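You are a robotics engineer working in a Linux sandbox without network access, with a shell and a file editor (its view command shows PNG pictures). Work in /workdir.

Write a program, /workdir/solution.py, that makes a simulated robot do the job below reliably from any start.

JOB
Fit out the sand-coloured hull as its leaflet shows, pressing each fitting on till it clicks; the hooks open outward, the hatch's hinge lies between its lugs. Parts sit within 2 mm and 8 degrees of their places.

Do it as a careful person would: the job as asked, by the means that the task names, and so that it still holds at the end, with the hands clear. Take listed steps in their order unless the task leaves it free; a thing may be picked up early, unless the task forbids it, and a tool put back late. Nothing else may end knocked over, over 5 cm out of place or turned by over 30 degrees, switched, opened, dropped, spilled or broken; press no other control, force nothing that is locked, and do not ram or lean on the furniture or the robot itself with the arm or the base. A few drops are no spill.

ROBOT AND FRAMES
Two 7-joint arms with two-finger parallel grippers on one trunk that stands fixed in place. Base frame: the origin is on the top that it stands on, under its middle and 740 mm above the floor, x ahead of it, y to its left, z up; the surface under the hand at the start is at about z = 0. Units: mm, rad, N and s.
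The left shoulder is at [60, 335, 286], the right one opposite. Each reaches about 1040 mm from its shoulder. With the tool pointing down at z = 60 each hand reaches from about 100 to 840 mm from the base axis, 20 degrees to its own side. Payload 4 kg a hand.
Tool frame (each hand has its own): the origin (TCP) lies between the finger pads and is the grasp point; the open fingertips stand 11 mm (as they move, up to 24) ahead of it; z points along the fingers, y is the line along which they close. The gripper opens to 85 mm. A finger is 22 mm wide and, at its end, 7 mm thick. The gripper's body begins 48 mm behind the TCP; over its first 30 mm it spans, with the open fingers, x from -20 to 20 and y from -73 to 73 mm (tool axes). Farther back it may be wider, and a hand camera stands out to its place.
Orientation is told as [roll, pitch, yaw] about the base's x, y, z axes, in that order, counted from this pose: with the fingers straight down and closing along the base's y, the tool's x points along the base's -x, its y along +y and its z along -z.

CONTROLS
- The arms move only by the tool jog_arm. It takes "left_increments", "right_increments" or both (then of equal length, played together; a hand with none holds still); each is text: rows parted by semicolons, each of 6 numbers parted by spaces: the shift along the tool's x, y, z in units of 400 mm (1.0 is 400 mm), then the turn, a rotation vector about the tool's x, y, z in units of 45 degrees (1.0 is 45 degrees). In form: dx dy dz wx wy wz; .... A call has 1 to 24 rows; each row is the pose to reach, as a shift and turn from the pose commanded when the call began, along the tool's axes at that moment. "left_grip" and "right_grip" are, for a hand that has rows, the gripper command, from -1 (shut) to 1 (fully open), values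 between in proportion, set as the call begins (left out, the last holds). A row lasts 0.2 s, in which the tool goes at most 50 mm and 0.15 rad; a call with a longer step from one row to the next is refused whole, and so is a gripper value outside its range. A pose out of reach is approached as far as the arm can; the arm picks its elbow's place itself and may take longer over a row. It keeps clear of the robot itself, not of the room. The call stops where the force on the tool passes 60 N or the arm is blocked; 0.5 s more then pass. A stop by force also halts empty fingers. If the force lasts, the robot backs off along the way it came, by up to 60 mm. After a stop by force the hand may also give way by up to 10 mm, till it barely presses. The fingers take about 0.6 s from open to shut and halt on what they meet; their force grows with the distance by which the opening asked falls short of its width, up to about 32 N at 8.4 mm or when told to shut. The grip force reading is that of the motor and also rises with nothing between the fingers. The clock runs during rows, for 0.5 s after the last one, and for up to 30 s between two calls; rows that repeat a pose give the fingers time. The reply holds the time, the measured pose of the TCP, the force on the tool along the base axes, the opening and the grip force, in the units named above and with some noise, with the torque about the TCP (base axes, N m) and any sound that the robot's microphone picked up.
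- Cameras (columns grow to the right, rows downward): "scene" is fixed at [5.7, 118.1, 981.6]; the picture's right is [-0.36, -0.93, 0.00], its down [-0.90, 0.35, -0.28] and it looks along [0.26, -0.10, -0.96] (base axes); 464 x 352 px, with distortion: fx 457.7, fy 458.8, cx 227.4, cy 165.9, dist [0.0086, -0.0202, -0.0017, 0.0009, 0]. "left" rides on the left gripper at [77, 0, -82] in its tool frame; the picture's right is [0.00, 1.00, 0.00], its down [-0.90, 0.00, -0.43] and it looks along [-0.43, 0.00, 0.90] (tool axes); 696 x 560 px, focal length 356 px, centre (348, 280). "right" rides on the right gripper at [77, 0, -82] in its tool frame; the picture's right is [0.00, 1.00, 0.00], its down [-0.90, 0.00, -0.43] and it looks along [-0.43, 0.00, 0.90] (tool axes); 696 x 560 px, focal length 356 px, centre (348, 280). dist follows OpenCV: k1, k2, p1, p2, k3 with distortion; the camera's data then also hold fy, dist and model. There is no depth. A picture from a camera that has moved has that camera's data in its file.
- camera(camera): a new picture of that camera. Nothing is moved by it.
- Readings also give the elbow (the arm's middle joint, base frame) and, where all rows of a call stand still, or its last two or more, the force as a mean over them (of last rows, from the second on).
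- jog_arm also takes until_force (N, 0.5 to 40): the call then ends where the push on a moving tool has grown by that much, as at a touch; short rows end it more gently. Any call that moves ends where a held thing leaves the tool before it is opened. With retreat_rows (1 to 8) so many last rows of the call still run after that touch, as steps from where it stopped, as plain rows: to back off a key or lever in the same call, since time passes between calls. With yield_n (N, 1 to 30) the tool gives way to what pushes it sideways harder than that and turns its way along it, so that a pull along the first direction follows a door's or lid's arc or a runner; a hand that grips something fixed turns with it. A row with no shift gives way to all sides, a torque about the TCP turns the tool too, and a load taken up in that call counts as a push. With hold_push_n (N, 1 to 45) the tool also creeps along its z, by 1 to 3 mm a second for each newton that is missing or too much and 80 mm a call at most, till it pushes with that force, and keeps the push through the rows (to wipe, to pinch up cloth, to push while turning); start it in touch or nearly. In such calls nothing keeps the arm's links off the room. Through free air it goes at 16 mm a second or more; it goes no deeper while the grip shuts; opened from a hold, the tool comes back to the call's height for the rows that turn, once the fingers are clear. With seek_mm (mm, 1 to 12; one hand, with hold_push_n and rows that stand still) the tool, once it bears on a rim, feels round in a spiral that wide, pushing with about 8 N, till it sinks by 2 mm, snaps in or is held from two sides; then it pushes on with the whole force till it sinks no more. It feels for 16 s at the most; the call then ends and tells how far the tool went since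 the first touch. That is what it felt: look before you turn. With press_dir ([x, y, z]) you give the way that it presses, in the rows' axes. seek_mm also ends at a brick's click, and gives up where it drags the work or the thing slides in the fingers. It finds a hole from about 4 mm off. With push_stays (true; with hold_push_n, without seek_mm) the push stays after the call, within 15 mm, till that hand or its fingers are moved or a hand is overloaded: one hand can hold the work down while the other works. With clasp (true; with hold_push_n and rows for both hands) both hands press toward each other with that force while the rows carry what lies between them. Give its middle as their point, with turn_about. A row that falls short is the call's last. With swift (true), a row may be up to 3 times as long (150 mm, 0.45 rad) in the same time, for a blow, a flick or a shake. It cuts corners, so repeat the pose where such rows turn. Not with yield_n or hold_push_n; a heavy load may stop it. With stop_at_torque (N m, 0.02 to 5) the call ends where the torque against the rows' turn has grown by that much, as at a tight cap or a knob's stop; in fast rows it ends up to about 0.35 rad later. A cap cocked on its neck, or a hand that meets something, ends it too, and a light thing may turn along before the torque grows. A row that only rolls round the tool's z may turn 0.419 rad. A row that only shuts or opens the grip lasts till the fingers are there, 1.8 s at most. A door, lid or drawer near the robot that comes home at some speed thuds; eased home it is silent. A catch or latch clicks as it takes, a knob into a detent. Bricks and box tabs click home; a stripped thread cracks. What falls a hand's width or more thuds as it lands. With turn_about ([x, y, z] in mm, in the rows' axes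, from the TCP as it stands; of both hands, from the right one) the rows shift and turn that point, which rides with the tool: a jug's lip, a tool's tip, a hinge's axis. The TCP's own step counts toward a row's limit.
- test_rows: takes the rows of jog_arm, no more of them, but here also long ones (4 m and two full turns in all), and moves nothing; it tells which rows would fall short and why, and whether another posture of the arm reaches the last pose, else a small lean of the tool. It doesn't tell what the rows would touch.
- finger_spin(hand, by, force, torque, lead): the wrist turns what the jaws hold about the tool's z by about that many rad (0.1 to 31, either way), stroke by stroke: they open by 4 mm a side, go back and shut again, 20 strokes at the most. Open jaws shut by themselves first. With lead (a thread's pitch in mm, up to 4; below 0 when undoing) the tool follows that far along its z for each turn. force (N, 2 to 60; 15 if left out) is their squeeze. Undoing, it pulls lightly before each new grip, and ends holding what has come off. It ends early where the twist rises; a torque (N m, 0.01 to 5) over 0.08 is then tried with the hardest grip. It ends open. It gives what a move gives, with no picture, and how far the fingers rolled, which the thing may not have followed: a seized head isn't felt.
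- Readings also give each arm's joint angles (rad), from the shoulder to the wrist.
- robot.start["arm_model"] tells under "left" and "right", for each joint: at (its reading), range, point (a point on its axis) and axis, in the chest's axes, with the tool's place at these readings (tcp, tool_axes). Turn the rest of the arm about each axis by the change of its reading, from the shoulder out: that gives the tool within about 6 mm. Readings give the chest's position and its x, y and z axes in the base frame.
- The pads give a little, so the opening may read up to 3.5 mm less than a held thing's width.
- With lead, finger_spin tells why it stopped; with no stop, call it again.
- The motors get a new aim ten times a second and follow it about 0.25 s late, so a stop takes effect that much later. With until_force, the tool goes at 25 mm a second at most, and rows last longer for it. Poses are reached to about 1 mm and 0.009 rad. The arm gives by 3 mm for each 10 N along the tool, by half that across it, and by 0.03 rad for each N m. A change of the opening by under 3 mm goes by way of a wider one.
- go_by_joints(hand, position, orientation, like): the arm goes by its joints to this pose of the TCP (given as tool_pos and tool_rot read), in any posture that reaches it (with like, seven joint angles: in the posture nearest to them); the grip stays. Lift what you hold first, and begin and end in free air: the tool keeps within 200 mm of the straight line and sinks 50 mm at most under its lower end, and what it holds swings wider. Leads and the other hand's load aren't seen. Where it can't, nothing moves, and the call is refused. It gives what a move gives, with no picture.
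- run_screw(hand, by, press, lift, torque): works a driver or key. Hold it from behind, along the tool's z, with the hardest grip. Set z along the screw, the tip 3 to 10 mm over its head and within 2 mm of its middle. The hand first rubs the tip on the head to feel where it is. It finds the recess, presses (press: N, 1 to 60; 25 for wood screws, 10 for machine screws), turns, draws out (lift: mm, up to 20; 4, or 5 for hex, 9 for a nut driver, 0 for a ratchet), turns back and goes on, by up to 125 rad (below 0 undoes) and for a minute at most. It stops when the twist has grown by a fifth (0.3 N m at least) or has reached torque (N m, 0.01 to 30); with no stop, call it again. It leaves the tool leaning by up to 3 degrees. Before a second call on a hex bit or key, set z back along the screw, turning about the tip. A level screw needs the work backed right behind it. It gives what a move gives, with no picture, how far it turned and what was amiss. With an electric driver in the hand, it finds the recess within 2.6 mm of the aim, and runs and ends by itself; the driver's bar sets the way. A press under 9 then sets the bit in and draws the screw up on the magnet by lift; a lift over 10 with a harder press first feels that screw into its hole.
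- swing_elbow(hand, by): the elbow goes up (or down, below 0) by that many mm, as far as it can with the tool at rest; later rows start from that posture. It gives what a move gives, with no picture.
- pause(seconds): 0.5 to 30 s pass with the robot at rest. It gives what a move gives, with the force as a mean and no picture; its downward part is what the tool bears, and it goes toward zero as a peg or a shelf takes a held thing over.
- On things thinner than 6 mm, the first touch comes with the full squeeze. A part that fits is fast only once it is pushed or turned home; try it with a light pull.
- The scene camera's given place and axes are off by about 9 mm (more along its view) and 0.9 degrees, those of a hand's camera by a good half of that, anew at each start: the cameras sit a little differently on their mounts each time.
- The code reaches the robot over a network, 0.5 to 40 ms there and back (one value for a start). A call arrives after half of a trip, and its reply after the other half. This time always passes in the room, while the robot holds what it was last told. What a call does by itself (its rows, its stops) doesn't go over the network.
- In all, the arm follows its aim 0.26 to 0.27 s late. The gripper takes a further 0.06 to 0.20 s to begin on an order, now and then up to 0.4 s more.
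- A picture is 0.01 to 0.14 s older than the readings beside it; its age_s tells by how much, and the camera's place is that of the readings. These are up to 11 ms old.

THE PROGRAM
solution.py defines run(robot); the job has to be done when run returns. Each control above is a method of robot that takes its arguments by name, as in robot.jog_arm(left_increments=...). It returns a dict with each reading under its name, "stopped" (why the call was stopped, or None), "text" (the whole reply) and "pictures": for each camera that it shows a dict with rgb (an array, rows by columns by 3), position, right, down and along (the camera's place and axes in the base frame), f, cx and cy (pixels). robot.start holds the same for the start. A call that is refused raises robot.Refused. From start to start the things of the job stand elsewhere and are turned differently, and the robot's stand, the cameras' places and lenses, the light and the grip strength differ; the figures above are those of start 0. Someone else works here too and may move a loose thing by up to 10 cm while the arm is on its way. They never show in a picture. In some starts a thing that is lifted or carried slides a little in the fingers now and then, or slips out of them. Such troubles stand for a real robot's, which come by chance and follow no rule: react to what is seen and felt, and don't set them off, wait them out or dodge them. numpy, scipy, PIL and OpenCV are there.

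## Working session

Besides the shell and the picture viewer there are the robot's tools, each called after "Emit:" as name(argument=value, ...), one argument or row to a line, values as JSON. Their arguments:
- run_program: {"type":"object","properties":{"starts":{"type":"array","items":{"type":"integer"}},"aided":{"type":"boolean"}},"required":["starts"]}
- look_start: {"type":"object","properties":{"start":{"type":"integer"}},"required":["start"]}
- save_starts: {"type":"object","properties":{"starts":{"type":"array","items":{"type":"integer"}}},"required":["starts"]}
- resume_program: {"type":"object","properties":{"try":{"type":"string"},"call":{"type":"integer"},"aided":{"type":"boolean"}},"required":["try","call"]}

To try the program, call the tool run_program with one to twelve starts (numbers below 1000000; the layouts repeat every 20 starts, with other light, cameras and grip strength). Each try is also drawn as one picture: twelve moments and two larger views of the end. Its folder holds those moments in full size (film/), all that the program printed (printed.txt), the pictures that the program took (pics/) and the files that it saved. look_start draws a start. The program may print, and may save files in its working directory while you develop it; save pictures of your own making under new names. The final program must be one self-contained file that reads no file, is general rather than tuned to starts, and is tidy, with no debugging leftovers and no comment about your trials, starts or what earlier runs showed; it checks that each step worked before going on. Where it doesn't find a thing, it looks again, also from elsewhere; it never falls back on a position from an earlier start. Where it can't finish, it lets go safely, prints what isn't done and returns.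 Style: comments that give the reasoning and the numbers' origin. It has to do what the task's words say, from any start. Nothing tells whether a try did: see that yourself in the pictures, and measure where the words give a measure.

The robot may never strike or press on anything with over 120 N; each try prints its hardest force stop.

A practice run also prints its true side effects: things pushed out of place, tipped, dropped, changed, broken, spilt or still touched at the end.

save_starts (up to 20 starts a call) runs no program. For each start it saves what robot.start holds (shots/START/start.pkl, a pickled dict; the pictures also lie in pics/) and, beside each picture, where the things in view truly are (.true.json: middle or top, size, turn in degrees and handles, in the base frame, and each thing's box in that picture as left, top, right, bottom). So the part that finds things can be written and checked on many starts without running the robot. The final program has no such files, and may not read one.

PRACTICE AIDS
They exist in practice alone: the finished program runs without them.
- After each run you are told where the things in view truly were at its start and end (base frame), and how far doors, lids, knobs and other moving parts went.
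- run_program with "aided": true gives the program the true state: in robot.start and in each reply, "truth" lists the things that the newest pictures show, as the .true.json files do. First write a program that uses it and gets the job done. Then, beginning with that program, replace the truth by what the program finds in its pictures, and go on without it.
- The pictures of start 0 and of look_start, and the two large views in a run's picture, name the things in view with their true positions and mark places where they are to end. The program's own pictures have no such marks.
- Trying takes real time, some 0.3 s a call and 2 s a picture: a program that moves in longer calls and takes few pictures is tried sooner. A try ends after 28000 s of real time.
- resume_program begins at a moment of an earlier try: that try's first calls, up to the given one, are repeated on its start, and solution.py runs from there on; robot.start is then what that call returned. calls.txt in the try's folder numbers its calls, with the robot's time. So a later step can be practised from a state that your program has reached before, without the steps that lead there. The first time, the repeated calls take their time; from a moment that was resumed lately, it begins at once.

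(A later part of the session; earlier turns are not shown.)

```bash
cd /workdir; cat src/f_job.py
```

```text
# -------------------------------------------------------------------- the job

EYE = np.array([77.0, 0, -82])  # a hand camera's place in its tool frame
SIGHT = about_y(-17 * DEG) @ Z  # the middle of that part of its picture which the fingers leave free
ATTEMPTS = 20  # for one step; turning a fitting over takes three of them

# Ways to look at a place, the best first: (times as far, degrees round it, degrees off the vertical, degrees of roll).
VANTAGES = sorted(grid([1, 1.25, 1.55], [0, 25, -25, 50, -50, 90, -90, 135, -135, 180],
                       [35, 22, 45], [0, 40, -40, 90, -90, 180]),
                  key=lambda way: abs(way - [0, 0, 35, 0]) @ [150, 1, 2, 0.2])


@dataclass(eq=False)
class Thing:
    """A fitting that is not yet known to be fast on the hull."""
    kind: Kind
    pose: np.ndarray

    @property
    def middle(self):
        return apply(self.pose, self.kind.shape.middle)


def around(place, by):
    return (place[0] - by, place[0] + by), (place[1] - by, place[1] + by)


def within(place, area):
    return all(low < value < high for value, (low, high) in zip(place, area))


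class Job:
    def __init__(self, robot):
        self.link = Link(robot)
        self.arms = [Arm(self.link, "left"), Arm(self.link, "right")]  # the one at work comes first
        self.hull = self.cradled = self.rack = None  # cradled: the hull's pose as it was first found
        self.leaflet = leaflet()  # until it is measured, as near and as wide as it could be
        self.loose, self.fitted = [], {}  # fitted: step's number -> (kind, seat)
        self.carrying = None  # (kind, its pose in the tool frame)
        self.last_seen = None  # where a fitting was when it went missing
        self.setbacks = self.heard = 0  # setbacks in this step, and the number of sounds before it
        self.random = np.random.default_rng(0)

    # ---- what stands where

    def solids(self, without=None):
        """All that is known to be there; `without` is a Thing, HULL or RACK."""
        solids = TRUNK + list(COLUMNS.values())
        if self.hull is not None:
            solids += NEIGHBOURS.at(self.hull) + [self.leaflet.moved(self.hull)]
            solids += HULL.at(self.hull) if without is not HULL else []
            solids += [s for kind, seat in self.fitted.values() for s in kind.shape.at(self.hull @ seat)]
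        if self.rack is not None and without is not RACK:
            solids += RACK.at(self.rack)
        return solids + [s for thing in self.loose if thing is not without for s in thing.kind.shape.at(thing.pose)]

    def obstacles(self, arm, without=None):
        """What an arm must keep clear of.  Before the idle one moves, the other will have been stowed."""
        other, = (a for a in self.arms if a is not arm)
        tool, links = other.forward(other.joints if arm is self.arms[0] else other.rest()[1])
        cloud = np.vstack([links, balls(apply(tool, [0 * Z, -90 * Z]), [60, 90])])
        cubes = [Solid("any", box(-r, r, -r, r, -r, r) + centre) for *centre, r in cloud]
        guards = GUARDS.at(self.hull) + [elbow_guard(self.hull)] if self.hull is not None else []
        return Obstacles(self.solids(without) + guards + cubes + [TABLE])

    @property
    def bench(self):
        """Where on the table fittings may lie: from the robot to the leaflet, from the other kit to the wall."""
        x, y = self.hull[:2, 3]
        return (0, x + 130), (y - 450, y + WALL)

    # ---- getting about

    def cloud(self, arm):
        cloud = hand_cloud(arm.opening)
        if arm.holding:
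            kind, held = self.carrying
            cloud = np.vstack([cloud, carried(held, kind.cloud)])
        return cloud

    def travel(self, arm, tool, joints, via=()):
        problem = (arm.tool, arm.joints), (tool, joints), self.cloud(arm), self.obstacles(arm)
        way = arm.holding and arm.glide(*problem, via) or arm.swing(*problem) or arm.explore(*problem)
        if not way:
            raise Blocked("no free way there")
        arm.follow(way)

    def lift(self, arm, height):
        """Straight up, as far as the elbow stays clear: close to the shoulder, it swings back as the hand rises."""
        obstacles = self.obstacles(arm)
        needed = min(obstacles.gap(arm.forward(arm.joints)[1]), 0)
        for by in np.linspace(height, 0, 4, endpoint=False):
            station = arm.station(raised(arm.tool, by), arm.joints)
            if station and obstacles.gap(arm.forward(station[1])[1]) >= needed:
                arm.feel(Z * by, 8)
                return

    def stow(self, arm):
        for height in (60, 100, 100):
            with contextlib.suppress(Blocked):
                return self.travel(arm, *arm.rest())
            self.lift(arm, height)  # it is too near something for the bounds used here
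        arm.follow([arm.rest()])  # up there only the robot itself is near, and it keeps clear of that by itself

    def use(self, arm):
        """Let this arm work, with the other one out of its way."""
        if arm is not self.arms[0]:
            self.stow(self.arms[0])
            self.arms.reverse()
        if not arm.camera.calibrated:
            self.calibrate(arm)

    # ---- looking

    def vantages(self, arm, target, distance, azimuth, taken):
        """Stations from which the camera sees a target, the best first, unlike the eyes already `taken`."""
        obstacles, cloud = self.obstacles(arm), hand_cloud(OPEN)
        for far, swerve, slant, spin in VANTAGES:
            outward = about_z(azimuth + swerve * DEG) @ about_y(slant * DEG) @ Z
            if any(unit(eye - target) @ outward > np.cos(24 * DEG) for eye in taken):
                continue
            axes = about_z(azimuth + (swerve + spin + 180) * DEG) @ UPRIGHT
            axes = aligned(axes @ SIGHT, -outward) @ axes
            eye = target + outward * distance * far
            tool = frame(eye - axes @ EYE, axes)
            joints = arm.posture(tool, obstacles)
            if (joints is not None and obstacles.gap(carried(tool, cloud)) > 20
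                    and cast(obstacles.solids, eye, -outward[None])[0][0] > distance * far - 45
                    and arm.swing((tool, joints), arm.rest(), cloud, obstacles)):  # no corner that is hard to leave
                yield tool, joints

    def look(self, arm, target, distance, azimuths):
        """Views of a target from about these azimuths (degrees), as many as the arm can get."""
        if arm.opening < OPEN - 5:
            arm.grip(OPEN)
        views = []
        for azimuth in azimuths:
            stations = self.vantages(arm, np.array(target, float), distance, azimuth * DEG, [v.eye for v in views])
            for station in itertools.islice(stations, 8):
                with contextlib.suppress(Blocked):
                    self.travel(arm, *station)
                    views.append(arm.view())
                    break
        return views

    def look_round(self, target, distance, azimuths=(60, 180, 300)):
        """Views from several sides; other ones after each setback, and by the other arm if need be."""
        azimuths = np.array(azimuths) + (0, 20, -20, 45)[self.setbacks % 4]
        for arm in list(self.arms):
            self.use(arm)
            facing = np.arctan2(*arm.tool[1::-1, 0]) / DEG % 360
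            views = self.look(arm, target, distance, azimuths[::1 if facing < azimuths.mean() else -1])
            if len(views) >= 2:
                return views
        raise Setback("no view of the place")

    def find_hull(self):
        """The hull's rough pose, from the pictures at hand or else from new ones."""
        pictures = self.link.readings["pictures"]
        views = [View(pictures[a.hand], a.camera, a.tool, a.opening) for a in self.arms if a.hand in pictures]
        for target in ([400, 50, 0], [400, 250, 0], [300, -150, 0], None):
            evidence = [Evidence(view, []) for view in views]
            pose, seen = find_slab(evidence, "sand", (85, 265), 51, ((150, 650), (-350, 450)))
            if seen > 0.6:
                self.hull = pose
                return
            if target:
                self.stow(self.arms[1])
                views += self.look(self.arms[0], target, 480, [180])
        raise Setback("the hull is not to be seen")

    def calibrate(self, arm):
        """Fit a camera's mounting error and the hull's pose together, from views all round the hull."""
        first = not any(a.camera.calibrated for a in self.arms)
        for distance in (210, 260):
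            views = [view for y, azimuths in ((-130, (-90, -170)), (0, (180,)), (130, (170, 90)), (-60, (70,)))
                     for view in self.look(arm, apply(self.hull, [0, y, 45]), distance, azimuths)]
            modes = freedom((8, 8, 0.5), (0.1, 0.1, 3)) if first else freedom((1, 1, 0.2), (0.05, 0.05, 0.3))
            fits = []
            for yaw in (0, np.pi)[:1 + first]:  # seen roughly, its two ends are alike
                arm.camera.mount = np.eye(4)
                pose, matched = refine(HULL, self.hull @ frame(axes=about_z(yaw)), modes, views, [],
                                       (20, 14, 9, 6, 4, 3, 2, 2), arm.camera)
                fits.append((matched, yaw, pose, arm.camera.mount))
            matched, _, pose, arm.camera.mount = max(fits)
            if matched > 0.5 and len(views) >= 3:
                self.hull, arm.camera.calibrated = pose, True
                if first:
                    self.cradled = pose
                    self.find_leaflet(views)
                return
        raise Setback(f"the {arm.hand} camera could not be matched to the hull")

    def track_hull(self, views, extra=()):
        """The hull has about a millimetre of play in its cradle, so every view of it is used."""
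        others = self.solids(HULL)[len(TRUNK):] + list(extra)
        pose, matched = refine(HULL, self.hull, freedom((0.7, 0.7, 0), (0, 0, 0.25)), views, others, (4, 3, 2))
        if matched > 0.4:
            self.hull = pose

    def find_leaflet(self, views):
        """The leaflet's foot is where the bare table behind the cradle ends."""
        xs, ys = np.arange(80, 170), np.arange(-310, 311, 10)
        points = apply(self.hull, grid(xs, ys, [0]))
        bare = np.max([sample(view.colour["table"], view.project(points)) for view in views], 0) > 0.5
        ends = (bare.reshape(len(xs), -1) * xs[:, None]).max(0)
        slope, foot = stats.siegelslopes(ends[abs(ys) <= 110], ys[abs(ys) <= 110])
        if 85 < foot < 145:
            first, last = ys[ends < foot + slope * ys + 15][[0, -1]]
            spare = 20 + max(420 - (last - first), 0)  # it is 420 mm wide, even if less of it was seen
            self.leaflet = leaflet(foot - 6, slope, (first - spare, last + spare))

    def track_rack(self, views, evidence):
        pose, seen = find_slab(evidence, "white", (48, 220), 5, self.bench, ("red", "dark"), self.rack)
        slide = freedom((0.3, 0.3, 0), (0, 0, 0.2)) if pose is self.rack else freedom((3, 3, 0), (0, 0, 2))
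        self.rack = refine(RACK, pose, slide, views, self.solids(RACK), (6, 4, 3))[0] if seen > 0.45 else None

    def study(self, views, area):
        """Bring all that is known up to date with these views; fittings within the area are found anew."""
        self.track_hull(views)
        self.loose = [t for t in self.loose if agreement(t.kind, t.pose, views, self.solids(t)) > 0.4]
        before = [thing for thing in self.loose if within(thing.middle, area)]
        self.loose = [thing for thing in self.loose if thing not in before]
        evidence = [Evidence(view, self.solids(RACK)) for view in views]
        self.track_rack(views, evidence)
        for e in evidence:
            e.explain(RACK.at(self.rack) if self.rack is not None else [])
        kinds = [kind for kind in KINDS if self.needed(kind)]
        tried = []
        for _ in range(2):  # two fittings that touch make one lump, and the second shows once the first is known
            for place in sightings(evidence, area):
                if all(norm(place - other) > 4 for other in tried):
                    tried.append(place)
                    if found := recognise(kinds, place, evidence, self.solids()):
                        self.loose.append(Thing(*found))
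                        for e in evidence:
                            e.explain(found[0].shape.at(found[1]))
        # What was there before, and is neither found nor seen to be gone, is taken to be there still.
        self.loose += [old for old in before if all(norm(old.middle - new.middle) > 12 for new in self.loose)]

    def review(self, seat):
        """See what lies round a seat, and whether a tug has lifted the hull onto the cradle's stops."""
        place = (self.hull @ seat)[:3, 3]
        views = self.look_round(place + 10 * Z, 220)
        (level, fair), (lifted, better) = (
            refine(HULL, self.cradled, modes, views, self.solids(HULL), (14, 9, 6, 4, 3, 2))
            for modes in (freedom((1, 1, 0), (0, 0, 0.3)), freedom((3, 4, 4), (1.5, 2, 1))))
        if max(fair, better) > 0.4:
            self.hull = lifted if better > fair + 0.12 else level
        self.study(views, around(place, 80))

    def needed(self, kind):
        return sum(k is kind and number not in self.fitted for number, (k, _) in enumerate(STEPS))

    def missing(self, kind):
        return self.needed(kind) - sum(thing.kind is kind for thing in self.loose)

    def survey(self):
        """Look over the whole bench, in two rows of overlapping views."""
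        arm = self.arms[0]
        self.use(arm)
        (x0, x1), (y0, y1) = self.bench
        rows = np.linspace(y1 - 130, y0 + 190, 4)
        views = []
        for x, azimuth, ys in ((x0 + 0.65 * (x1 - x0), 180, rows), (x0 + 0.3 * (x1 - x0), 0, rows[::-1])):
            for y in ys:
                views += self.look(arm, [x, y, 30], 305, [azimuth + 40 * (self.setbacks % 3)])
        self.study(views, self.bench)

    def search(self, kind):
        """Look for a missing fitting: where it was last, then all over, then closely round the hull."""
        if self.last_seen is not None:
            place, self.last_seen = self.last_seen * [1, 1, 0] + 15 * Z, None
            self.study(self.look_round(place, 240), around(place, 130))
        if self.missing(kind) > 0:
            self.survey()
        for x, y in grid([-60, 60], [-150, 0, 150]):
            if self.missing(kind) > 0:
                place = apply(self.hull, [x, y, 35])
                self.study(self.look_round(place, 200), around(place, 90))

    def inspect(self, kind, seat):
        """Choose a fitting of this kind and look at it closely."""
        if self.missing(kind) > 0 and (self.last_seen is not None or self.missing(kind) == self.needed(kind)):
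            self.search(kind)
        place = (self.hull @ seat)[:3, 3]
        things = [thing for thing in self.loose if thing.kind is kind]
        if not things:
            raise Setback("it is not to be found")
< truncated lines 290-357 >
... (0.2, 0.2, 1))
        pose, matched = refine(kind.shape, thing.pose, modes, [view], others, (4, 3, 2))
        # Half of its edges and most of its colours must show.  Glare can spoil either, so setbacks lower the bar.
        slack = 0.04 * min(self.setbacks, 6)
        if matched < 0.5 - slack or matched + agreement(kind, pose, [view], others) < 1.3 - slack:
            raise Setback("it is no longer where it was")
        if arm.feel(backed(pose @ grasp, 2.5)[:3, 3] - arm.tool[:3, 3], 4):
            raise Setback("the fingers met something on the way down")
        arm.go(pose @ grasp, within=0.6)
        arm.grip(max(transfer.width - 9, 0))  # the full squeeze, but no further should it pop out
        if abs(arm.opening - transfer.width) > 3.5:  # the pads' give
            arm.grip(transfer.width + transfer.pick.spare)
            raise Setback("the fingers did not close on it")
        arm.holding, self.carrying = arm.opening, (kind, inverse(grasp))
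        arm.go(raised(arm.tool, 18))
        self.measure(arm)

    def measure(self, arm):
        """Find how the fitting lies in the fingers, where it may have slid or tipped."""
        kind, held = self.carrying
        view, tool = arm.view(), arm.tool
        pose, axes = tool @ held, tool[:3, :3]
        pads = apply(tool, Z * (tip_lead(arm.opening) - 6)) - pose[:3, 3]
        # The pads centre and square it; it can slide, mostly downward, and turn between them.
        sag = np.r_[3 * np.cross(axes[:, 1], np.cross(Z, axes[:, 1])), 0, 0, 0]
        spin = np.r_[0, 0, 0, pose[:3, 2] * 2 * DEG * (kind is HATCH)]  # the pads do not square a round lid
        modes = np.c_[freedom((0.7, 0.2, 0.7), (0.5, 4, 0.5), axes, pads), sag, spin]
        others = self.solids()
        found, matched = refine(kind.shape, pose, modes, [view], others, (9, 6, 4, 3, 2))
        if matched < 0.6:
            far, more = refine(kind.shape, pose, 3 * modes, [view], others, (24, 16, 10, 6, 4, 3, 2))
            found, matched = (far, more) if more > matched + 0.15 else (found, matched)
        if agreement(kind, found, [view], others) < min(0.7, 1.25 - matched):  # well-fitting edges make up for glare
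            raise Setback("it lies askew in the fingers")
        self.carrying = kind, inverse(tool) @ found
        self.track_hull([view], kind.shape.at(found))

    def carry(self, arm, pose, joints, height):
        """Take the fitting to some height above a pose."""
        tool = raised(pose, height) @ inverse(self.carrying[1])
        self.travel(arm, *(arm.station(tool, joints) or (tool, joints)), self.detour(arm.tool[:3, 3], tool[:3, 3]))
        self.measure(arm)

    def let_go(self, arm, spare):
        """Open, draw back, and note where the fitting was left."""
        kind, held = self.carrying
        thing = Thing(kind, arm.tool @ held)
        arm.ease()
        arm.grip(arm.opening + spare)
        self.loose.append(thing)
        self.carrying = self.last_seen = None
        arm.go(backed(arm.tool, APPROACH))
        return thing

    def set_down(self, arm, stop):
        self.carry(arm, stop.pose, stop.joints, 12)
        arm.go(raised(stop.pose, 2.5) @ inverse(self.carrying[1]))
        arm.feel(-Z * 6, 1.5)
        self.let_go(arm, stop.spare)

    @property
    def clicked(self):
        """Whether the last sound in this step was a click, and not that of something coming loose again."""
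        return self.link.sounds[self.heard:][-1:] in (["snap"], ["click"])

    def insert(self, arm, stop):
        """Press the fitting on with the fingers that hold it, and leave it there."""
        kind, seat = self.carrying[0], inverse(self.hull) @ stop.pose
        self.carry(arm, stop.pose, stop.joints, kind.entry + 9)

        def proud():
            return (arm.tool @ self.carrying[1] - self.hull @ seat)[2, 3]

        for feel_round in (False, False, True, True):
            arm.go(raised(self.hull @ seat, kind.entry + 1.5) @ inverse(self.carrying[1]), within=0.35)
            arm.push(-Z, 6)
            if not self.clicked and proud() > kind.entry - 4 and feel_round:
                arm.push(-Z, 10, rows=2, seek_mm=3)
            if not self.clicked and proud() < kind.entry - 4:  # it has entered and is only tight, or else has slid
                arm.push(-Z, 14)
                if not self.clicked:
                    self.measure(arm)
            if self.clicked or proud() < kind.entry - 4:  # pulling it out again could lift the hull
                return self.let_go(arm, stop.spare)
            arm.go(raised(arm.tool, kind.entry + 6 - proud()))
            self.measure(arm)
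        raise Setback("it does not go on")

    def poise(self, thing, top, onward):
        """Hold shut fingertips just over a point of a fitting, with room for some shifts from there."""
        arms, cloud = self.options(thing), hand_cloud(0)
        for lean, aside, (arm, _, obstacles), yaw in itertools.product(
                (0, 20, -20, 40, -40), (0, 4, -4), arms, (0, 180, 90, 270, 45, 135, 225, 315)):
            axes = about_z(yaw * DEG) @ UPRIGHT @ about_y(lean * DEG)
            edge = -11 * np.sign(lean)  # leaning, the fingers touch with their low edge
            tool = frame(top + 4 * Z - axes @ [edge, aside, tip_lead(0)], axes)
            if all(obstacles.gap(carried(frame(shift) @ tool, cloud)) > FINGER_GAP for shift in (0 * Z, *onward)):
                joints = arm.posture(tool, obstacles, [raised(tool, APPROACH), frame(onward[-1]) @ tool])
                if joints is not None:
                    with contextlib.suppress(Blocked):
                        self.use(arm)
                        arm.grip(0)
                        self.travel(arm, raised(tool, APPROACH), joints)
                        return arm, tool
        raise Blocked("the fingers cannot get at its top")

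    def press(self, thing, seat):
        """Press on a fitting that is on its place but has not clicked."""
        stroke = 4 + max(self.offset(thing, seat)[1], 0)
        arm, tool = self.poise(thing, apply(thing.pose, thing.kind.shape.corners[:, 2].max() * Z), [-stroke * Z])
        for force in (6, 12, 8, 8):  # again if it stays silent at first, or springs back
            before = len(self.link.sounds)
            arm.go(tool)
            arm.push(-Z, force)
            arm.go(raised(tool, APPROACH))
            heard = self.link.sounds[before:]
            if heard[-1:] != ["pop"] and (heard or force > 10):
                break

    def drag(self, thing):
        """Slide a fitting that cannot be gripped toward free space, with fingertips on its top."""
        points, obstacles = apply(thing.pose, thing.kind.cloud[:, :3]), Obstacles(self.solids(thing))
        crest = points[points[:, 2] > points[:, 2].max() - 1.5]
        tops = crest.mean(0) + 0.7 * np.vstack([0 * Z, self.random.choice(crest, 3) - crest.mean(0)])

        def merit(shift):  # room at the end, less what it would scrape on the way
            scrape = min(obstacles.gap(balls(points + 2 * Z + shift * share), 0) for share in np.linspace(0.1, 1, 8))
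            return obstacles.gap(balls(thing.middle[None] + 25 * Z + shift), 60) + 8 * scrape + 6 * self.random.random()

        shifts = [about_z(angle * DEG) @ X * length for length, angle in grid([15, 30, 45], np.arange(0, 360, 15))]
        for shift, top in itertools.product(sorted(shifts, key=merit, reverse=True)[:8], tops):
            with contextlib.suppress(Blocked):
                arm, tool = self.poise(thing, top, [shift * share - 4 * Z for share in np.linspace(0, 1, 6)])
                self.loose.remove(thing)
                self.last_seen = thing.middle + shift
                arm.feel(tool[:3, 3] - 2 * Z - arm.tool[:3, 3], 4)
                arm.push(-Z, 5)
                arm.feel(shift, 10)
                arm.feel(Z * APPROACH, 10)
                return
        raise Blocked("the fingers cannot get at it")

    def offset(self, thing, seat):
        """How far a fitting is from a seat: sideways, upward, and the angle."""
        seat = self.hull @ seat
        shift = thing.pose[:3, 3] - seat[:3, 3]
        angle = apart(thing.kind.twins, seat[:3, :3], thing.pose[:3, :3])
        return norm(shift[:2]), shift[2], np.arccos(min(thing.pose[2, 2], 1)) if thing.kind is WHEEL else angle

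    def sits(self, thing, seat, views):
        """Whether the views show a fitting on its seat, within the job's 2 mm and 8 degrees."""
        self.track_hull(views)
        kind, others = thing.kind, self.solids(thing)
        modes = freedom((0.7, 0.7, 2), (2, 2, 2 * (kind is not WHEEL)))
        thing.pose, matched = refine(kind.shape, self.hull @ seat, modes, views, others)
        sideways, upward, angle = self.offset(thing, seat)
        # Edges and colours can give one each.  A single view has to be the more convincing.
        seen = matched + agreement(kind, thing.pose, views, others) > (1.1 if len(views) > 1 else 1.4)
        return seen and sideways < 2 and upward < 2.5 and angle < 8 * DEG  # from above, heights are the least sure

    def attempt(self, kind, seat):
        """One round of looking and acting; tells whether the fitting is now fast on its seat."""
        thing = self.inspect(kind, seat)
        sideways, upward, angle = self.offset(thing, seat)
        entered = sideways < 3.5 and upward < kind.entry - 2 and angle < 15 * DEG
        if not entered or not self.clicked and self.setbacks % 3 == 2:  # pressing alone has not helped
            self.heard = len(self.link.sounds)
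            goals = [Goal(0, [self.hull @ seat @ twin], seat=True) for twin in kind.twins] + self.stands(thing)
            jitter = 0.15 * self.setbacks * self.random.random(len(grasps(kind)[0]))
            transfer = plan(kind, thing.pose, goals, self.options(thing), jitter)
            if transfer is None:
                self.drag(thing)
                return False
            self.pick(thing, transfer)
            if not transfer.seat:
                self.set_down(transfer.arm, transfer.place)
                return False
            thing = self.insert(transfer.arm, transfer.place)
        if not self.clicked:
            self.press(thing, seat)
        if not self.sits(thing, seat, [self.arms[0].view()]):  # if in doubt from here, look from two sides
            if not self.sits(thing, seat, self.look_round(thing.middle, 190, (120, 240))):
                raise Setback("it does not sit on its place")
        # If it clicked once and pressing brings no second click, then what popped since was another fitting.
        if not set(self.link.sounds[self.heard:]) - {"pop"}:
            raise Setback("it has not clicked")
        self.loose.remove(thing)
        return True

    def recover(self):
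        """After a setback: set down what is still held, and get the hand into free air."""
        arm = self.arms[0]
        if self.carrying and self.last_seen is not None:
            self.last_seen = (arm.tool @ self.carrying[1])[:3, 3]
            if not arm.holding:  # what has slipped may still hang by a corner
                arm.grip(arm.opening + 12)
        with contextlib.suppress(Setback):
            if arm.holding:
                kind, held = self.carrying
                arm.feel(Z * 15, 8)
                grasp, obstacles = inverse(held), self.obstacles(arm)
                stops = (release(arm, goal, grasp, arm.opening, obstacles)
                         for goal in self.stands(Thing(kind, arm.tool @ held))
                         if leaning((goal.poses[0] @ grasp)[None], arm.opening)[0] < np.inf)
                if stop := next(filter(None, stops), None):
                    self.set_down(arm, stop)
        with contextlib.suppress(Setback):
            if arm.holding:  # no better place was reached: down to whatever is below
                arm.feel(-Z * arm.tool[2, 3], 2)
                self.let_go(arm, 8)
        self.carrying = None
        if self.obstacles(arm).gap(carried(arm.tool, hand_cloud(OPEN)), 25) < 20:
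            self.lift(arm, 45)

    def fit(self, number):
        """Do one step of the leaflet."""
        kind, seat = STEPS[number]
        self.setbacks, self.heard, reason = 0, len(self.link.sounds), "it could not be brought upright"
        for _ in range(ATTEMPTS):
            try:
                if self.attempt(kind, seat):
                    self.fitted[number] = kind, seat
                    return
            except (Setback, ValueError) as setback:  # the latter: pictures that give nothing to compute with
                self.setbacks, reason = self.setbacks + 1, str(setback)
                print(f"Note: {kind.name}: {reason}")
                with contextlib.suppress(Setback, ValueError):
                    self.recover()
                    if self.setbacks % 5 == 4:  # what is taken for this kind may be something else
                        self.loose = [thing for thing in self.loose if thing.kind is not kind]
                    self.review(seat)
        raise Setback(f"{kind.name}: {reason}")

    def check(self):
        """Look at the fitted hull once more, and take back into the work whatever has left its seat."""
        places = apply(self.hull, grid([0], [-130, 0, 130], [50]))
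        views = [view for place in places for view in self.look_round(place, 220, (120, 240))]
        for number, (kind, seat) in reversed(list(self.fitted.items())):
            del self.fitted[number]
            thing = Thing(kind, self.hull @ seat)
            self.loose.append(thing)
            if self.sits(thing, seat, views):
                if self.link.fast <= len(self.fitted):  # one of them has popped since it clicked
                    with contextlib.suppress(Setback):
                        self.press(thing, seat)
                self.loose.remove(thing)
                self.fitted[number] = kind, seat

    def work(self):
        self.find_hull()
        with contextlib.suppress(Setback):  # what fails of this is made up for when the first fitting is sought
            for arm in self.arms[::-1]:
                self.stow(arm)
            self.survey()
        for _ in range(3):
            for number in range(len(STEPS)):
                if number not in self.fitted:
                    self.fit(number)
            self.check()
            if len(self.fitted) == len(STEPS):
                break


def run(robot):
    job = Job(robot)
    try:
        job.work()
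    except (Setback, ValueError) as setback:
        print(f"Stopped: {setback}.")
    with contextlib.suppress(Setback):
        job.recover()
        job.stow(job.arms[0])
    left = [kind.name for number, (kind, _) in enumerate(STEPS) if number not in job.fitted]
    if left:
        print(f"Not fitted: {', '.join(left)}.")
    elif job.link.fast < len(STEPS):
        print("All ten fittings sit in their places, but one was heard to come loose and did not click again.")
    else:
        print("All ten fittings have clicked on and sit in their places.")
```

```bash
cd /workdir; sed -n 286,362p src/f_job.py; cat ed.py
```

```text
        place = (self.hull @ seat)[:3, 3]
        things = [thing for thing in self.loose if thing.kind is kind]
        if not things:
            raise Setback("it is not to be found")
        # The nearest first, which also clears away any that has fallen by the seat.
        thing = min(things, key=lambda t: norm(t.middle - place) + 40 * self.setbacks * self.random.random())
        self.last_seen = thing.middle
        side = np.arctan2(*thing.pose[1::-1, 1]) / DEG % 180  # square to its y, the box shows its straps
        self.study(self.look_round(thing.middle, 180, side + np.array([0, 90, 180]) + 90 * (1 - 2 * (side > 90))),
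                   around(thing.middle, 24))
        things = [t for t in self.loose if t.kind is kind and norm(t.middle - thing.middle) < 30]
        if not things:
            raise Setback("it is no longer where it was")
        self.last_seen = None
        return min(things, key=lambda t: norm(t.middle - thing.middle))

    # ---- handling

    def options(self, thing):
        """(arm, cost of using it, its obstacles) for each arm.  A change takes time, but may get round a setback."""
        favourite = self.arms[self.setbacks % 3 == 2]
        return [(arm, 0.6 * (arm is not favourite), self.obstacles(arm, thing)) for arm in self.arms]

    def stands(self, thing):
        """Goals on free patches of the table; the nearer to upright the fitting comes to stand, the cheaper."""
        kind = thing.kind
        spots = grid(np.arange(120, 400, 15), np.arange(-240, 400, 15), [3])
        free = np.min([solid.distance(spots) for solid in self.solids(thing)], 0)
        stretch = np.max([abs(norm(spots[:, :2] - arm.shoulder[:2], axis=1) - 450) for arm in self.arms], 0)
        # Roomy, in easy reach of both arms and near; chance keeps the same choice from coming again and again.
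        merit = np.minimum(free, 110) - 0.5 * np.maximum(stretch - 130, 0) - 0.08 * norm(spots - thing.middle, axis=1)
        merit += 15 * self.random.random(len(spots))
        merit[free < kind.shape.radius + 10] = -np.inf
        chosen = []
        while len(chosen) < 3 and merit.max() > -np.inf:
            chosen.append(spots[merit.argmax()] * [1, 1, 0])
            merit[norm(spots - chosen[-1], axis=1) < 70] = -np.inf
        goals, arms = [], self.options(thing)
        for down in kind.stands:
            poses = [frame(spot, about_z(yaw * DEG)) @ kind.lying(down) for spot in chosen
                     for yaw in self.random.permutation(12) * 30]
            handy = [can_right(kind, pose, arms) for pose in poses]
            good, awkward = ([pose for pose, h in zip(poses, handy) if h == wanted] for wanted in (True, False))
            cost = 6 + 3 * down[2]
            if -down[2] > thing.pose[2, 2] + 0.5:  # from an awkward place it takes one more transfer
                goals += [Goal(cost, good), Goal(cost + 5, awkward)]
            else:  # merely shifting it, no more upright than before, is the last resort
                goals += [Goal(cost + 10, good)]
        return [goal for goal in goals if goal.poses]

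    def detour(self, start, end):
        """Corners of a way that is short, and shortest over the hull, where a fall would be worst."""
        a, b = apply(inverse(self.hull), [start, end])[:, :2]
        corners = [(-120, 230 * np.sign(a[1])), (-120, b[1]), (-120, 230 * np.sign(b[1])), (b[0], 230 * np.sign(b[1]))]

        def toll(way):
            legs = [np.linspace(p, q, 40) for p, q in itertools.pairwise([a, *way, b])]
            return sum(norm(leg[-1] - leg[0]) * (1 + 3 * (abs(leg) < [100, 210]).all(1).mean()) + 15 for leg in legs)

        best = min((way for count in range(4) for way in itertools.combinations(corners, count)), key=toll)
        return [apply(self.hull, [*corner, 0]) + (end - apply(self.hull, [*b, 0])) for corner in best]

    def pick(self, thing, transfer):
        arm, kind, grasp = transfer.arm, thing.kind, transfer.grasp
        self.use(arm)
        arm.grip(transfer.width + transfer.pick.spare)
        self.travel(arm, backed(thing.pose @ grasp, APPROACH), transfer.pick.joints)
        # It may have been moved meanwhile.
        view, others = arm.view(), self.solids(thing)
        self.loose.remove(thing)
        self.last_seen = thing.middle
        modes = freedom((0.5, 0.5, 0.1), (0.2, 0.2, 1))
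        pose, matched = refine(kind.shape, thing.pose, modes, [view], others, (4, 3, 2))
        # Half of its edges and most of its colours must show.  Glare can spoil either, so setbacks lower the bar.
        slack = 0.04 * min(self.setbacks, 6)
        if matched < 0.5 - slack or matched + agreement(kind, pose, [view], others) < 1.3 - slack:
            raise Setback("it is no longer where it was")
def sub(f,a,b,n=1):
    f={'A':'src/a_geometry.py','B':'src/b_models.py','C':'src/c_vision.py','D':'src/d_arm.py','E':'src/e_plan.py','F':'src/f_job.py'}.get(f,f)
    s=open(f).read();assert s.count(a)>=1,(f,a);assert n==0 or s.count(a)==1,('many',f,a);open(f,'w').write(s.replace(a,b))
def between(f,a,b,new):
    """replace from the start of a up to (not including) b"""
    f={'A':'src/a_geometry.py','B':'src/b_models.py','C':'src/c_vision.py','D':'src/d_arm.py','E':'src/e_plan.py','F':'src/f_job.py'}.get(f,f)
    s=open(f).read();i=s.index(a);j=s.index(b,i) if b else len(s);open(f,'w').write(s[:i]+new+s[j:])
```

```bash
cd /workdir; cat src/d_arm.py
```

```text
# ----------------------------------------------------------------------- arms

UPRIGHT = np.diag([-1.0, 1, -1])  # the tool's axes at roll = pitch = yaw = 0
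LINKS = (420.8, 314.4, 309.5)  # shoulder to elbow to wrist to TCP, from the robot's arm model
# Joint limits, likewise, except that the first one keeps the arm from winding round behind the trunk.
LOWER = np.array([-2.3, -2.199, -3.054, 0.035, -3.054, -2.042, -3.054])
UPPER = np.array([1.75, 2.199, 3.054, 2.531, 3.054, 2.042, 3.054])
OPEN = 85.0


class Setback(Exception):
    """This attempt has failed; the next one starts with a fresh look."""


class Blocked(Setback):
    """There is no way to a pose, and nothing has moved."""


class Dropped(Setback):
    """The fitting is no longer in the fingers."""


def about_z(angle):
    c, s = np.cos(angle), np.sin(angle)
    return np.array([[c, -s, 0], [s, c, 0], [0, 0, 1]])


def about_y(angle):
    c, s = np.cos(angle), np.sin(angle)
    return np.array([[c, 0, s], [0, 1, 0], [-s, 0, c]])


def raised(pose, by):
    return frame(Z * by) @ pose


def backed(tool, by):
    return tool @ frame(-Z * by)


class Link:
    """The line to the robot; it keeps the latest readings and all that was heard, and reports mishaps."""

    def __init__(self, robot):
        self.robot, self.readings, self.sounds = robot, dict(robot.start), []

    @property
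    def fast(self):
        """How many fittings have clicked on and not popped off again."""
        return len(self.sounds) - 2 * self.sounds.count("pop")

    def call(self, control, **arguments):
        try:
            reply = getattr(self.robot, control)(**arguments)
        except self.robot.Refused as refusal:
            raise Blocked(str(refusal)) from refusal
        self.readings.update(reply)
        for line in re.findall(r"heard: (.*)", reply["text"]):
            self.sounds += re.findall(r"snap|click|pop", line)
        for mishap in re.findall(r"the [\w ]+ leant on .*|heard: .*(?:pop|thud|crack).*", reply["text"]):
            print(f"Note: {mishap}")
        return reply


class Arm:
    """One arm: its kinematics, its camera and its plain moves."""

    def __init__(self, link, hand):
        self.link, self.hand, self.camera = link, hand, Camera()
        side = 1 if hand == "left" else -1
        self.shoulder = np.array([60, 330 * side, 285.8])
        self.signs = np.array([-side, 1, side, 1, side, 1, side])
        self.holding = None  # the width of what is in the fingers
        self.trail = []  # the last stations that it has left

    def reading(self, name):
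        return np.array(self.link.readings[f"{self.hand}_{name}"], float)

    @property
    def tool(self):
        axes = Rotation.from_euler("xyz", self.reading("tool_rot")).as_matrix() @ UPRIGHT
        return frame(self.reading("tool_pos"), axes)

    @property
    def joints(self):
        return self.reading("joint angles")

    @property
    def opening(self):
        return float(np.clip(self.reading("grip_width"), 0, OPEN))

    def forward(self, joints):
        """The tool's pose, and the links as balls.  The links' small sideways offsets are left out."""
        angles, axes, ends = joints * self.signs, np.eye(3), [self.shoulder]
        for i, length in enumerate(LINKS):
            axes = axes @ about_z(angles[2 * i]) @ about_y(angles[2 * i + 1])
            ends.append(ends[-1] + axes[:, 2] * length)
        centres = np.vstack([np.linspace(ends[0], ends[1], 7)[3:], np.linspace(ends[1], ends[2], 6)[1:],
                             np.linspace(ends[2], ends[3], 7)[1:4]])
        return frame(ends[3], axes @ about_z(angles[6] + np.pi)), balls(centres, [62] * 5 + [56] * 5 + [50] * 2)

    def solve(self, tool, swivel):
        """The elbow-up joints for a pose, with the upper arm's own turn given; None if out of reach."""
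        upper, fore, hand = LINKS
        wrist = tool[:3, 3] - hand * tool[:3, 2] - self.shoulder
        bend = (wrist @ wrist - upper ** 2 - fore ** 2) / (2 * upper * fore)
        if not -1 < bend < 0.97:  # nearly stretched, the arm is too soft and too slow
            return None
        elbow, third = np.arccos(bend), swivel * self.signs[2]
        x, y, z = about_z(third) @ [fore * np.sin(elbow), 0, upper + fore * bend]
        if abs(wrist[2]) > np.hypot(x, z):
            return None
        second = np.arccos(wrist[2] / np.hypot(x, z)) - np.arctan2(x, z)
        first = np.arctan2(wrist[1], wrist[0]) - np.arctan2(y, x * np.cos(second) + z * np.sin(second))
        rest = (about_z(first) @ about_y(second) @ about_z(third) @ about_y(elbow)).T @ tool[:3, :3] @ about_z(np.pi)
        fifth = np.arctan2(rest[1, 2], rest[0, 2])
        fifth -= np.pi * np.sign(fifth) * (abs(fifth) > 2.4)  # bend the wrist the other way rather than wind it up
        rest = about_z(fifth).T @ rest
        sixth, seventh = np.arctan2(rest[0, 2], rest[2, 2]), np.arctan2(rest[1, 0], rest[1, 1])
        joints = ([first, second, third, elbow, fifth, sixth, seventh] * self.signs + np.pi) % (2 * np.pi) - np.pi
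        return joints if ((joints > LOWER + 0.06) & (joints < UPPER - 0.06)).all() else None

    def posture(self, tool, obstacles, also=()):
        """Joints for a pose that keep the links clear and also serve some poses near it; None if there are none."""
        for swivel in (0, 0.35, -0.35, 0.7, -0.7, 1.1, -1.1):
            every = [self.solve(pose, swivel) for pose in (tool, *also)]
            if all(q is not None and abs(q - every[0]).max() < 1 for q in every):
                # 0.2 rad of the last joint's range stay in hand for corrections on the spot.
                if abs(every[0][6]) < UPPER[6] - 0.2 and all(obstacles.gap(self.forward(q)[1]) > 10 for q in every):
                    return every[0]
        return None

    def clear(self, stations, cloud, obstacles, margin, tight_ends=(True, True)):
        """Whether the way through some (tool, joints) stations, going by the joints, keeps a margin."""
        samples, run = [], [0]
        for (a, qa), (b, qb) in itertools.pairwise(stations):
            slips = a[:3, 3] - self.forward(qa)[0][:3, 3], b[:3, 3] - self.forward(qb)[0][:3, 3]
            length = norm(b[:3, 3] - a[:3, 3]) + 80 * abs(qb - qa).max()
            for t in np.linspace(0, 1, int(length / 8) + 2):
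                samples.append((run[-1] + t * length, qa + t * (qb - qa), slips[0] + t * (slips[1] - slips[0])))
            run.append(run[-1] + length)

        def gap(joints, slip):
            tool, links = self.forward(joints)
            return min(obstacles.gap(carried(frame(slip) @ tool, cloud)), obstacles.gap(links) + 8)

        # Near its ends the way may be a little tighter than the ends themselves, as it bows.
        first, last = (0.6 * gap(*samples[i][1:]) - 0.3 if tight else margin for i, tight in zip((0, -1), tight_ends))
        return all(gap(joints, slip) > min(margin, first + 0.2 * max(s - 35, 0), last + 0.2 * max(run[-1] - s - 35, 0))
                   for s, joints, slip in samples[::4] + samples)

    def act(self, control, **arguments):
        """Call a control, and notice if what was held has gone."""
        reply = self.link.call(control, **arguments)
        if self.holding and ("left the tool" in reply["text"] or self.opening < self.holding - 4):
            self.holding = None
            raise Dropped("it slipped out of the fingers")
        return reply

    def go(self, tool, joints=None, within=2.0):
        """Go by the joints, which is more exact than rows, and make sure of having arrived."""
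        like = self.joints if joints is None else joints
        for _ in range(3):
            reply = self.act("go_by_joints", hand=self.hand, position=tool[:3, 3].tolist(), like=like.tolist(),
                             orientation=Rotation.from_matrix(tool[:3, :3] @ UPRIGHT).as_euler("xyz").tolist())
            off = norm(difference(self.tool, tool) * [1, 1, 1, 20, 20, 20])
            if reply["stopped"] and "left the tool" not in reply["text"]:
                break
            if off < within:
                return
        if off > 2.5:
            raise Setback(f"the {self.hand} arm was stopped on its way")

    def jog(self, shifts, **options):
        """Rows of shifts, given along the base axes."""
        rows = ";".join("%.5f %.5f %.5f 0 0 0" % tuple(shift @ self.tool[:3, :3] / 400) for shift in shifts)
        return self.act("jog_arm", **{f"{self.hand}_increments": rows}, **options)

    def feel(self, shift, force):
        """Move in a straight line, but stop at a touch; tells whether there was one."""
        count = int(norm(shift) / 45) + 1
        return bool(self.jog([shift * (i + 1) / count for i in range(count)], until_force=force)["stopped"])

    def push(self, direction, force, rows=12, **options):
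        self.jog(np.zeros((rows, 3)), hold_push_n=force, press_dir=(direction @ self.tool[:3, :3]).tolist(), **options)

    def ease(self):
        """Take a push back to about 3 N.  Opening the fingers under a full load, or under none, can undo a click."""
        for _ in range(8):
            load = self.reading("ft_force")[2]
            if load < 3.5:
                break
            self.jog([Z * 0.3 * max(load - 3, 2) * share for share in (0.5, 1, 1, 1)])  # the arm gives 0.3 mm per N

    def grip(self, opening):
        self.holding = None
        for _ in range(2):  # the report of a late slip halts the fingers once
            if not self.jog(np.zeros((1, 3)), **{f"{self.hand}_grip": min(opening / OPEN, 1) * 2 - 1})["stopped"]:
                break

    def view(self):
        self.act("pause", seconds=0.5)  # a picture is up to 0.14 s old, so the arm must have been still
        picture = self.act("camera", camera=self.hand)["pictures"][self.hand]
        return View(picture, self.camera, self.tool, self.opening)

    def follow(self, stations):
        """Go through (tool, joints) stations.  Wide swings are refused, sooner with a load, so they go in parts."""
        for tool, joints in stations:
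            self.trail = self.trail[-20:] + [(self.tool, self.joints)]
            change = abs(joints - self.joints)
            parts = int(change.max() / 0.7 if self.holding else change[:6].max() / 1.2) + 1
            for between in np.linspace(self.joints, joints, parts + 1)[1:-1]:
                self.go(self.forward(between)[0], between)
            if change.max() > 0.2 or norm(difference(tool, self.tool) * [1, 1, 1, 50, 50, 50]) > 1.5:
                self.go(tool, joints)

    def station(self, tool, near):
        """(tool, joints) with a posture close to `near`, or None."""
        for change in (0, 0.2, -0.2):
            joints = self.solve(tool, near[2] + change)
            if joints is not None and abs(joints - near).max() < 1.2:
                return tool, joints
        return None

    def swing(self, start, end, cloud, obstacles):
        """Stations of a free move: straight, or up, across and down; None if blocked."""
        tops = max(start[0][2, 3], end[0][2, 3]) + np.array([0, 40, 90, 160, 250])
        arches = [[self.station(raised(tool, top - tool[2, 3]), q) for tool, q in (start, end)] for top in tops]
        ways = [[*arch, end] for arch in ([], *arches)]
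        return next((way for way in ways if all(way) and self.clear([start, *way], cloud, obstacles, 15)), None)

    def explore(self, start, end, cloud, obstacles):
        """Stations of a roundabout move, found by growing trees of free moves from both ends; None if blocked."""
        def nearest(tree, joints):
            return min(tree, key=lambda way: norm(way[-1][1] - joints))

        def free(a, b):
            return self.clear([a[-1], b[-1]], cloud, obstacles, 15, (len(a) == 1, len(b) == 1))

        random, trees = np.random.default_rng(0), ([[start]], [[end]])
        for station in reversed(self.trail):  # out of a cramped corner, the way it came in is the best guess
            branch = trees[0][-1] + [station]
            if not free(trees[0][-1], branch):
                break
            trees[0].append(branch)
        hubs = [start[1], end[1], self.rest()[1], [0.6, 0.7, 0, 1.2, 0, 1.2, 0]]  # the last reaches out past the trunk
        for side in (0, 1) * 500:
            aim = random.dirichlet(np.full(4, 0.5)) @ hubs + random.normal(0, random.uniform(0.1, 0.6), 7)
            stem = nearest(trees[side], aim)
            joints = np.clip(aim + random.uniform(0.2, 0.9) * (stem[-1][1] - aim), LOWER + 0.15, UPPER - 0.15)
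            branch = stem + [(self.forward(joints)[0], joints)]
            if free(branch, branch) and free(stem, branch):
                trees[side].append(branch)
                other = nearest(trees[1 - side], joints)
                if free(branch, other):
                    first, second = (other, branch) if side else (branch, other)
                    return first[1:] + second[::-1]
        return None

    def glide(self, start, end, cloud, obstacles, via):
        """Stations of a carry that stays low, so that what slips does not fall far; None if blocked."""
        corners = np.array([start[0][:3, 3], *via, end[0][:3, 3]])
        places = [corners[0]]
        for a, b in itertools.pairwise(corners):
            places += list(np.linspace(a, b, int(norm((b - a)[:2]) / 70) + 2)[1:])
        run = np.r_[0, np.cumsum(norm(np.diff(places, axis=0)[:, :2], axis=1) + 1)]
        postures = [start[1] + t * (end[1] - start[1]) for t in run / run[-1]]

        def at(i, height):
            return self.station(frame((*places[i][:2], height), self.forward(postures[i])[0][:3, :3]), postures[i])

        lowest, heights = min(corners[0][2], corners[-1][2]), [corners[0][2]]
        for i in range(len(places) - 1):
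            # Beside something too tall to lift it over, the first or last leg has to be a tight one.
            for tight, height in itertools.product((False, True), np.arange(lowest, 260, 8)):
                a, b = at(i, height), at(i + 1, height)
                tight_ends = tight and i == 0, tight and i == len(places) - 2
                if a and b and self.clear([a, b], cloud, obstacles, 9, tight_ends):
                    heights.append(height)
                    break
            else:
                return None
        heights.append(corners[-1][2])
        stations = [at(i, max(pair)) for i, pair in enumerate(itertools.pairwise(heights))] + [end]
        return stations if all(stations) else None

    def rest(self):
        """The station of the arm stood up high on its own side, out of the way and out of sight."""
        joints = np.array([0.12, 0, 0, 1.1, 0, 1.1, np.clip(self.joints[6], -2.5, 2.5)])
        return self.forward(joints)[0], joints
```

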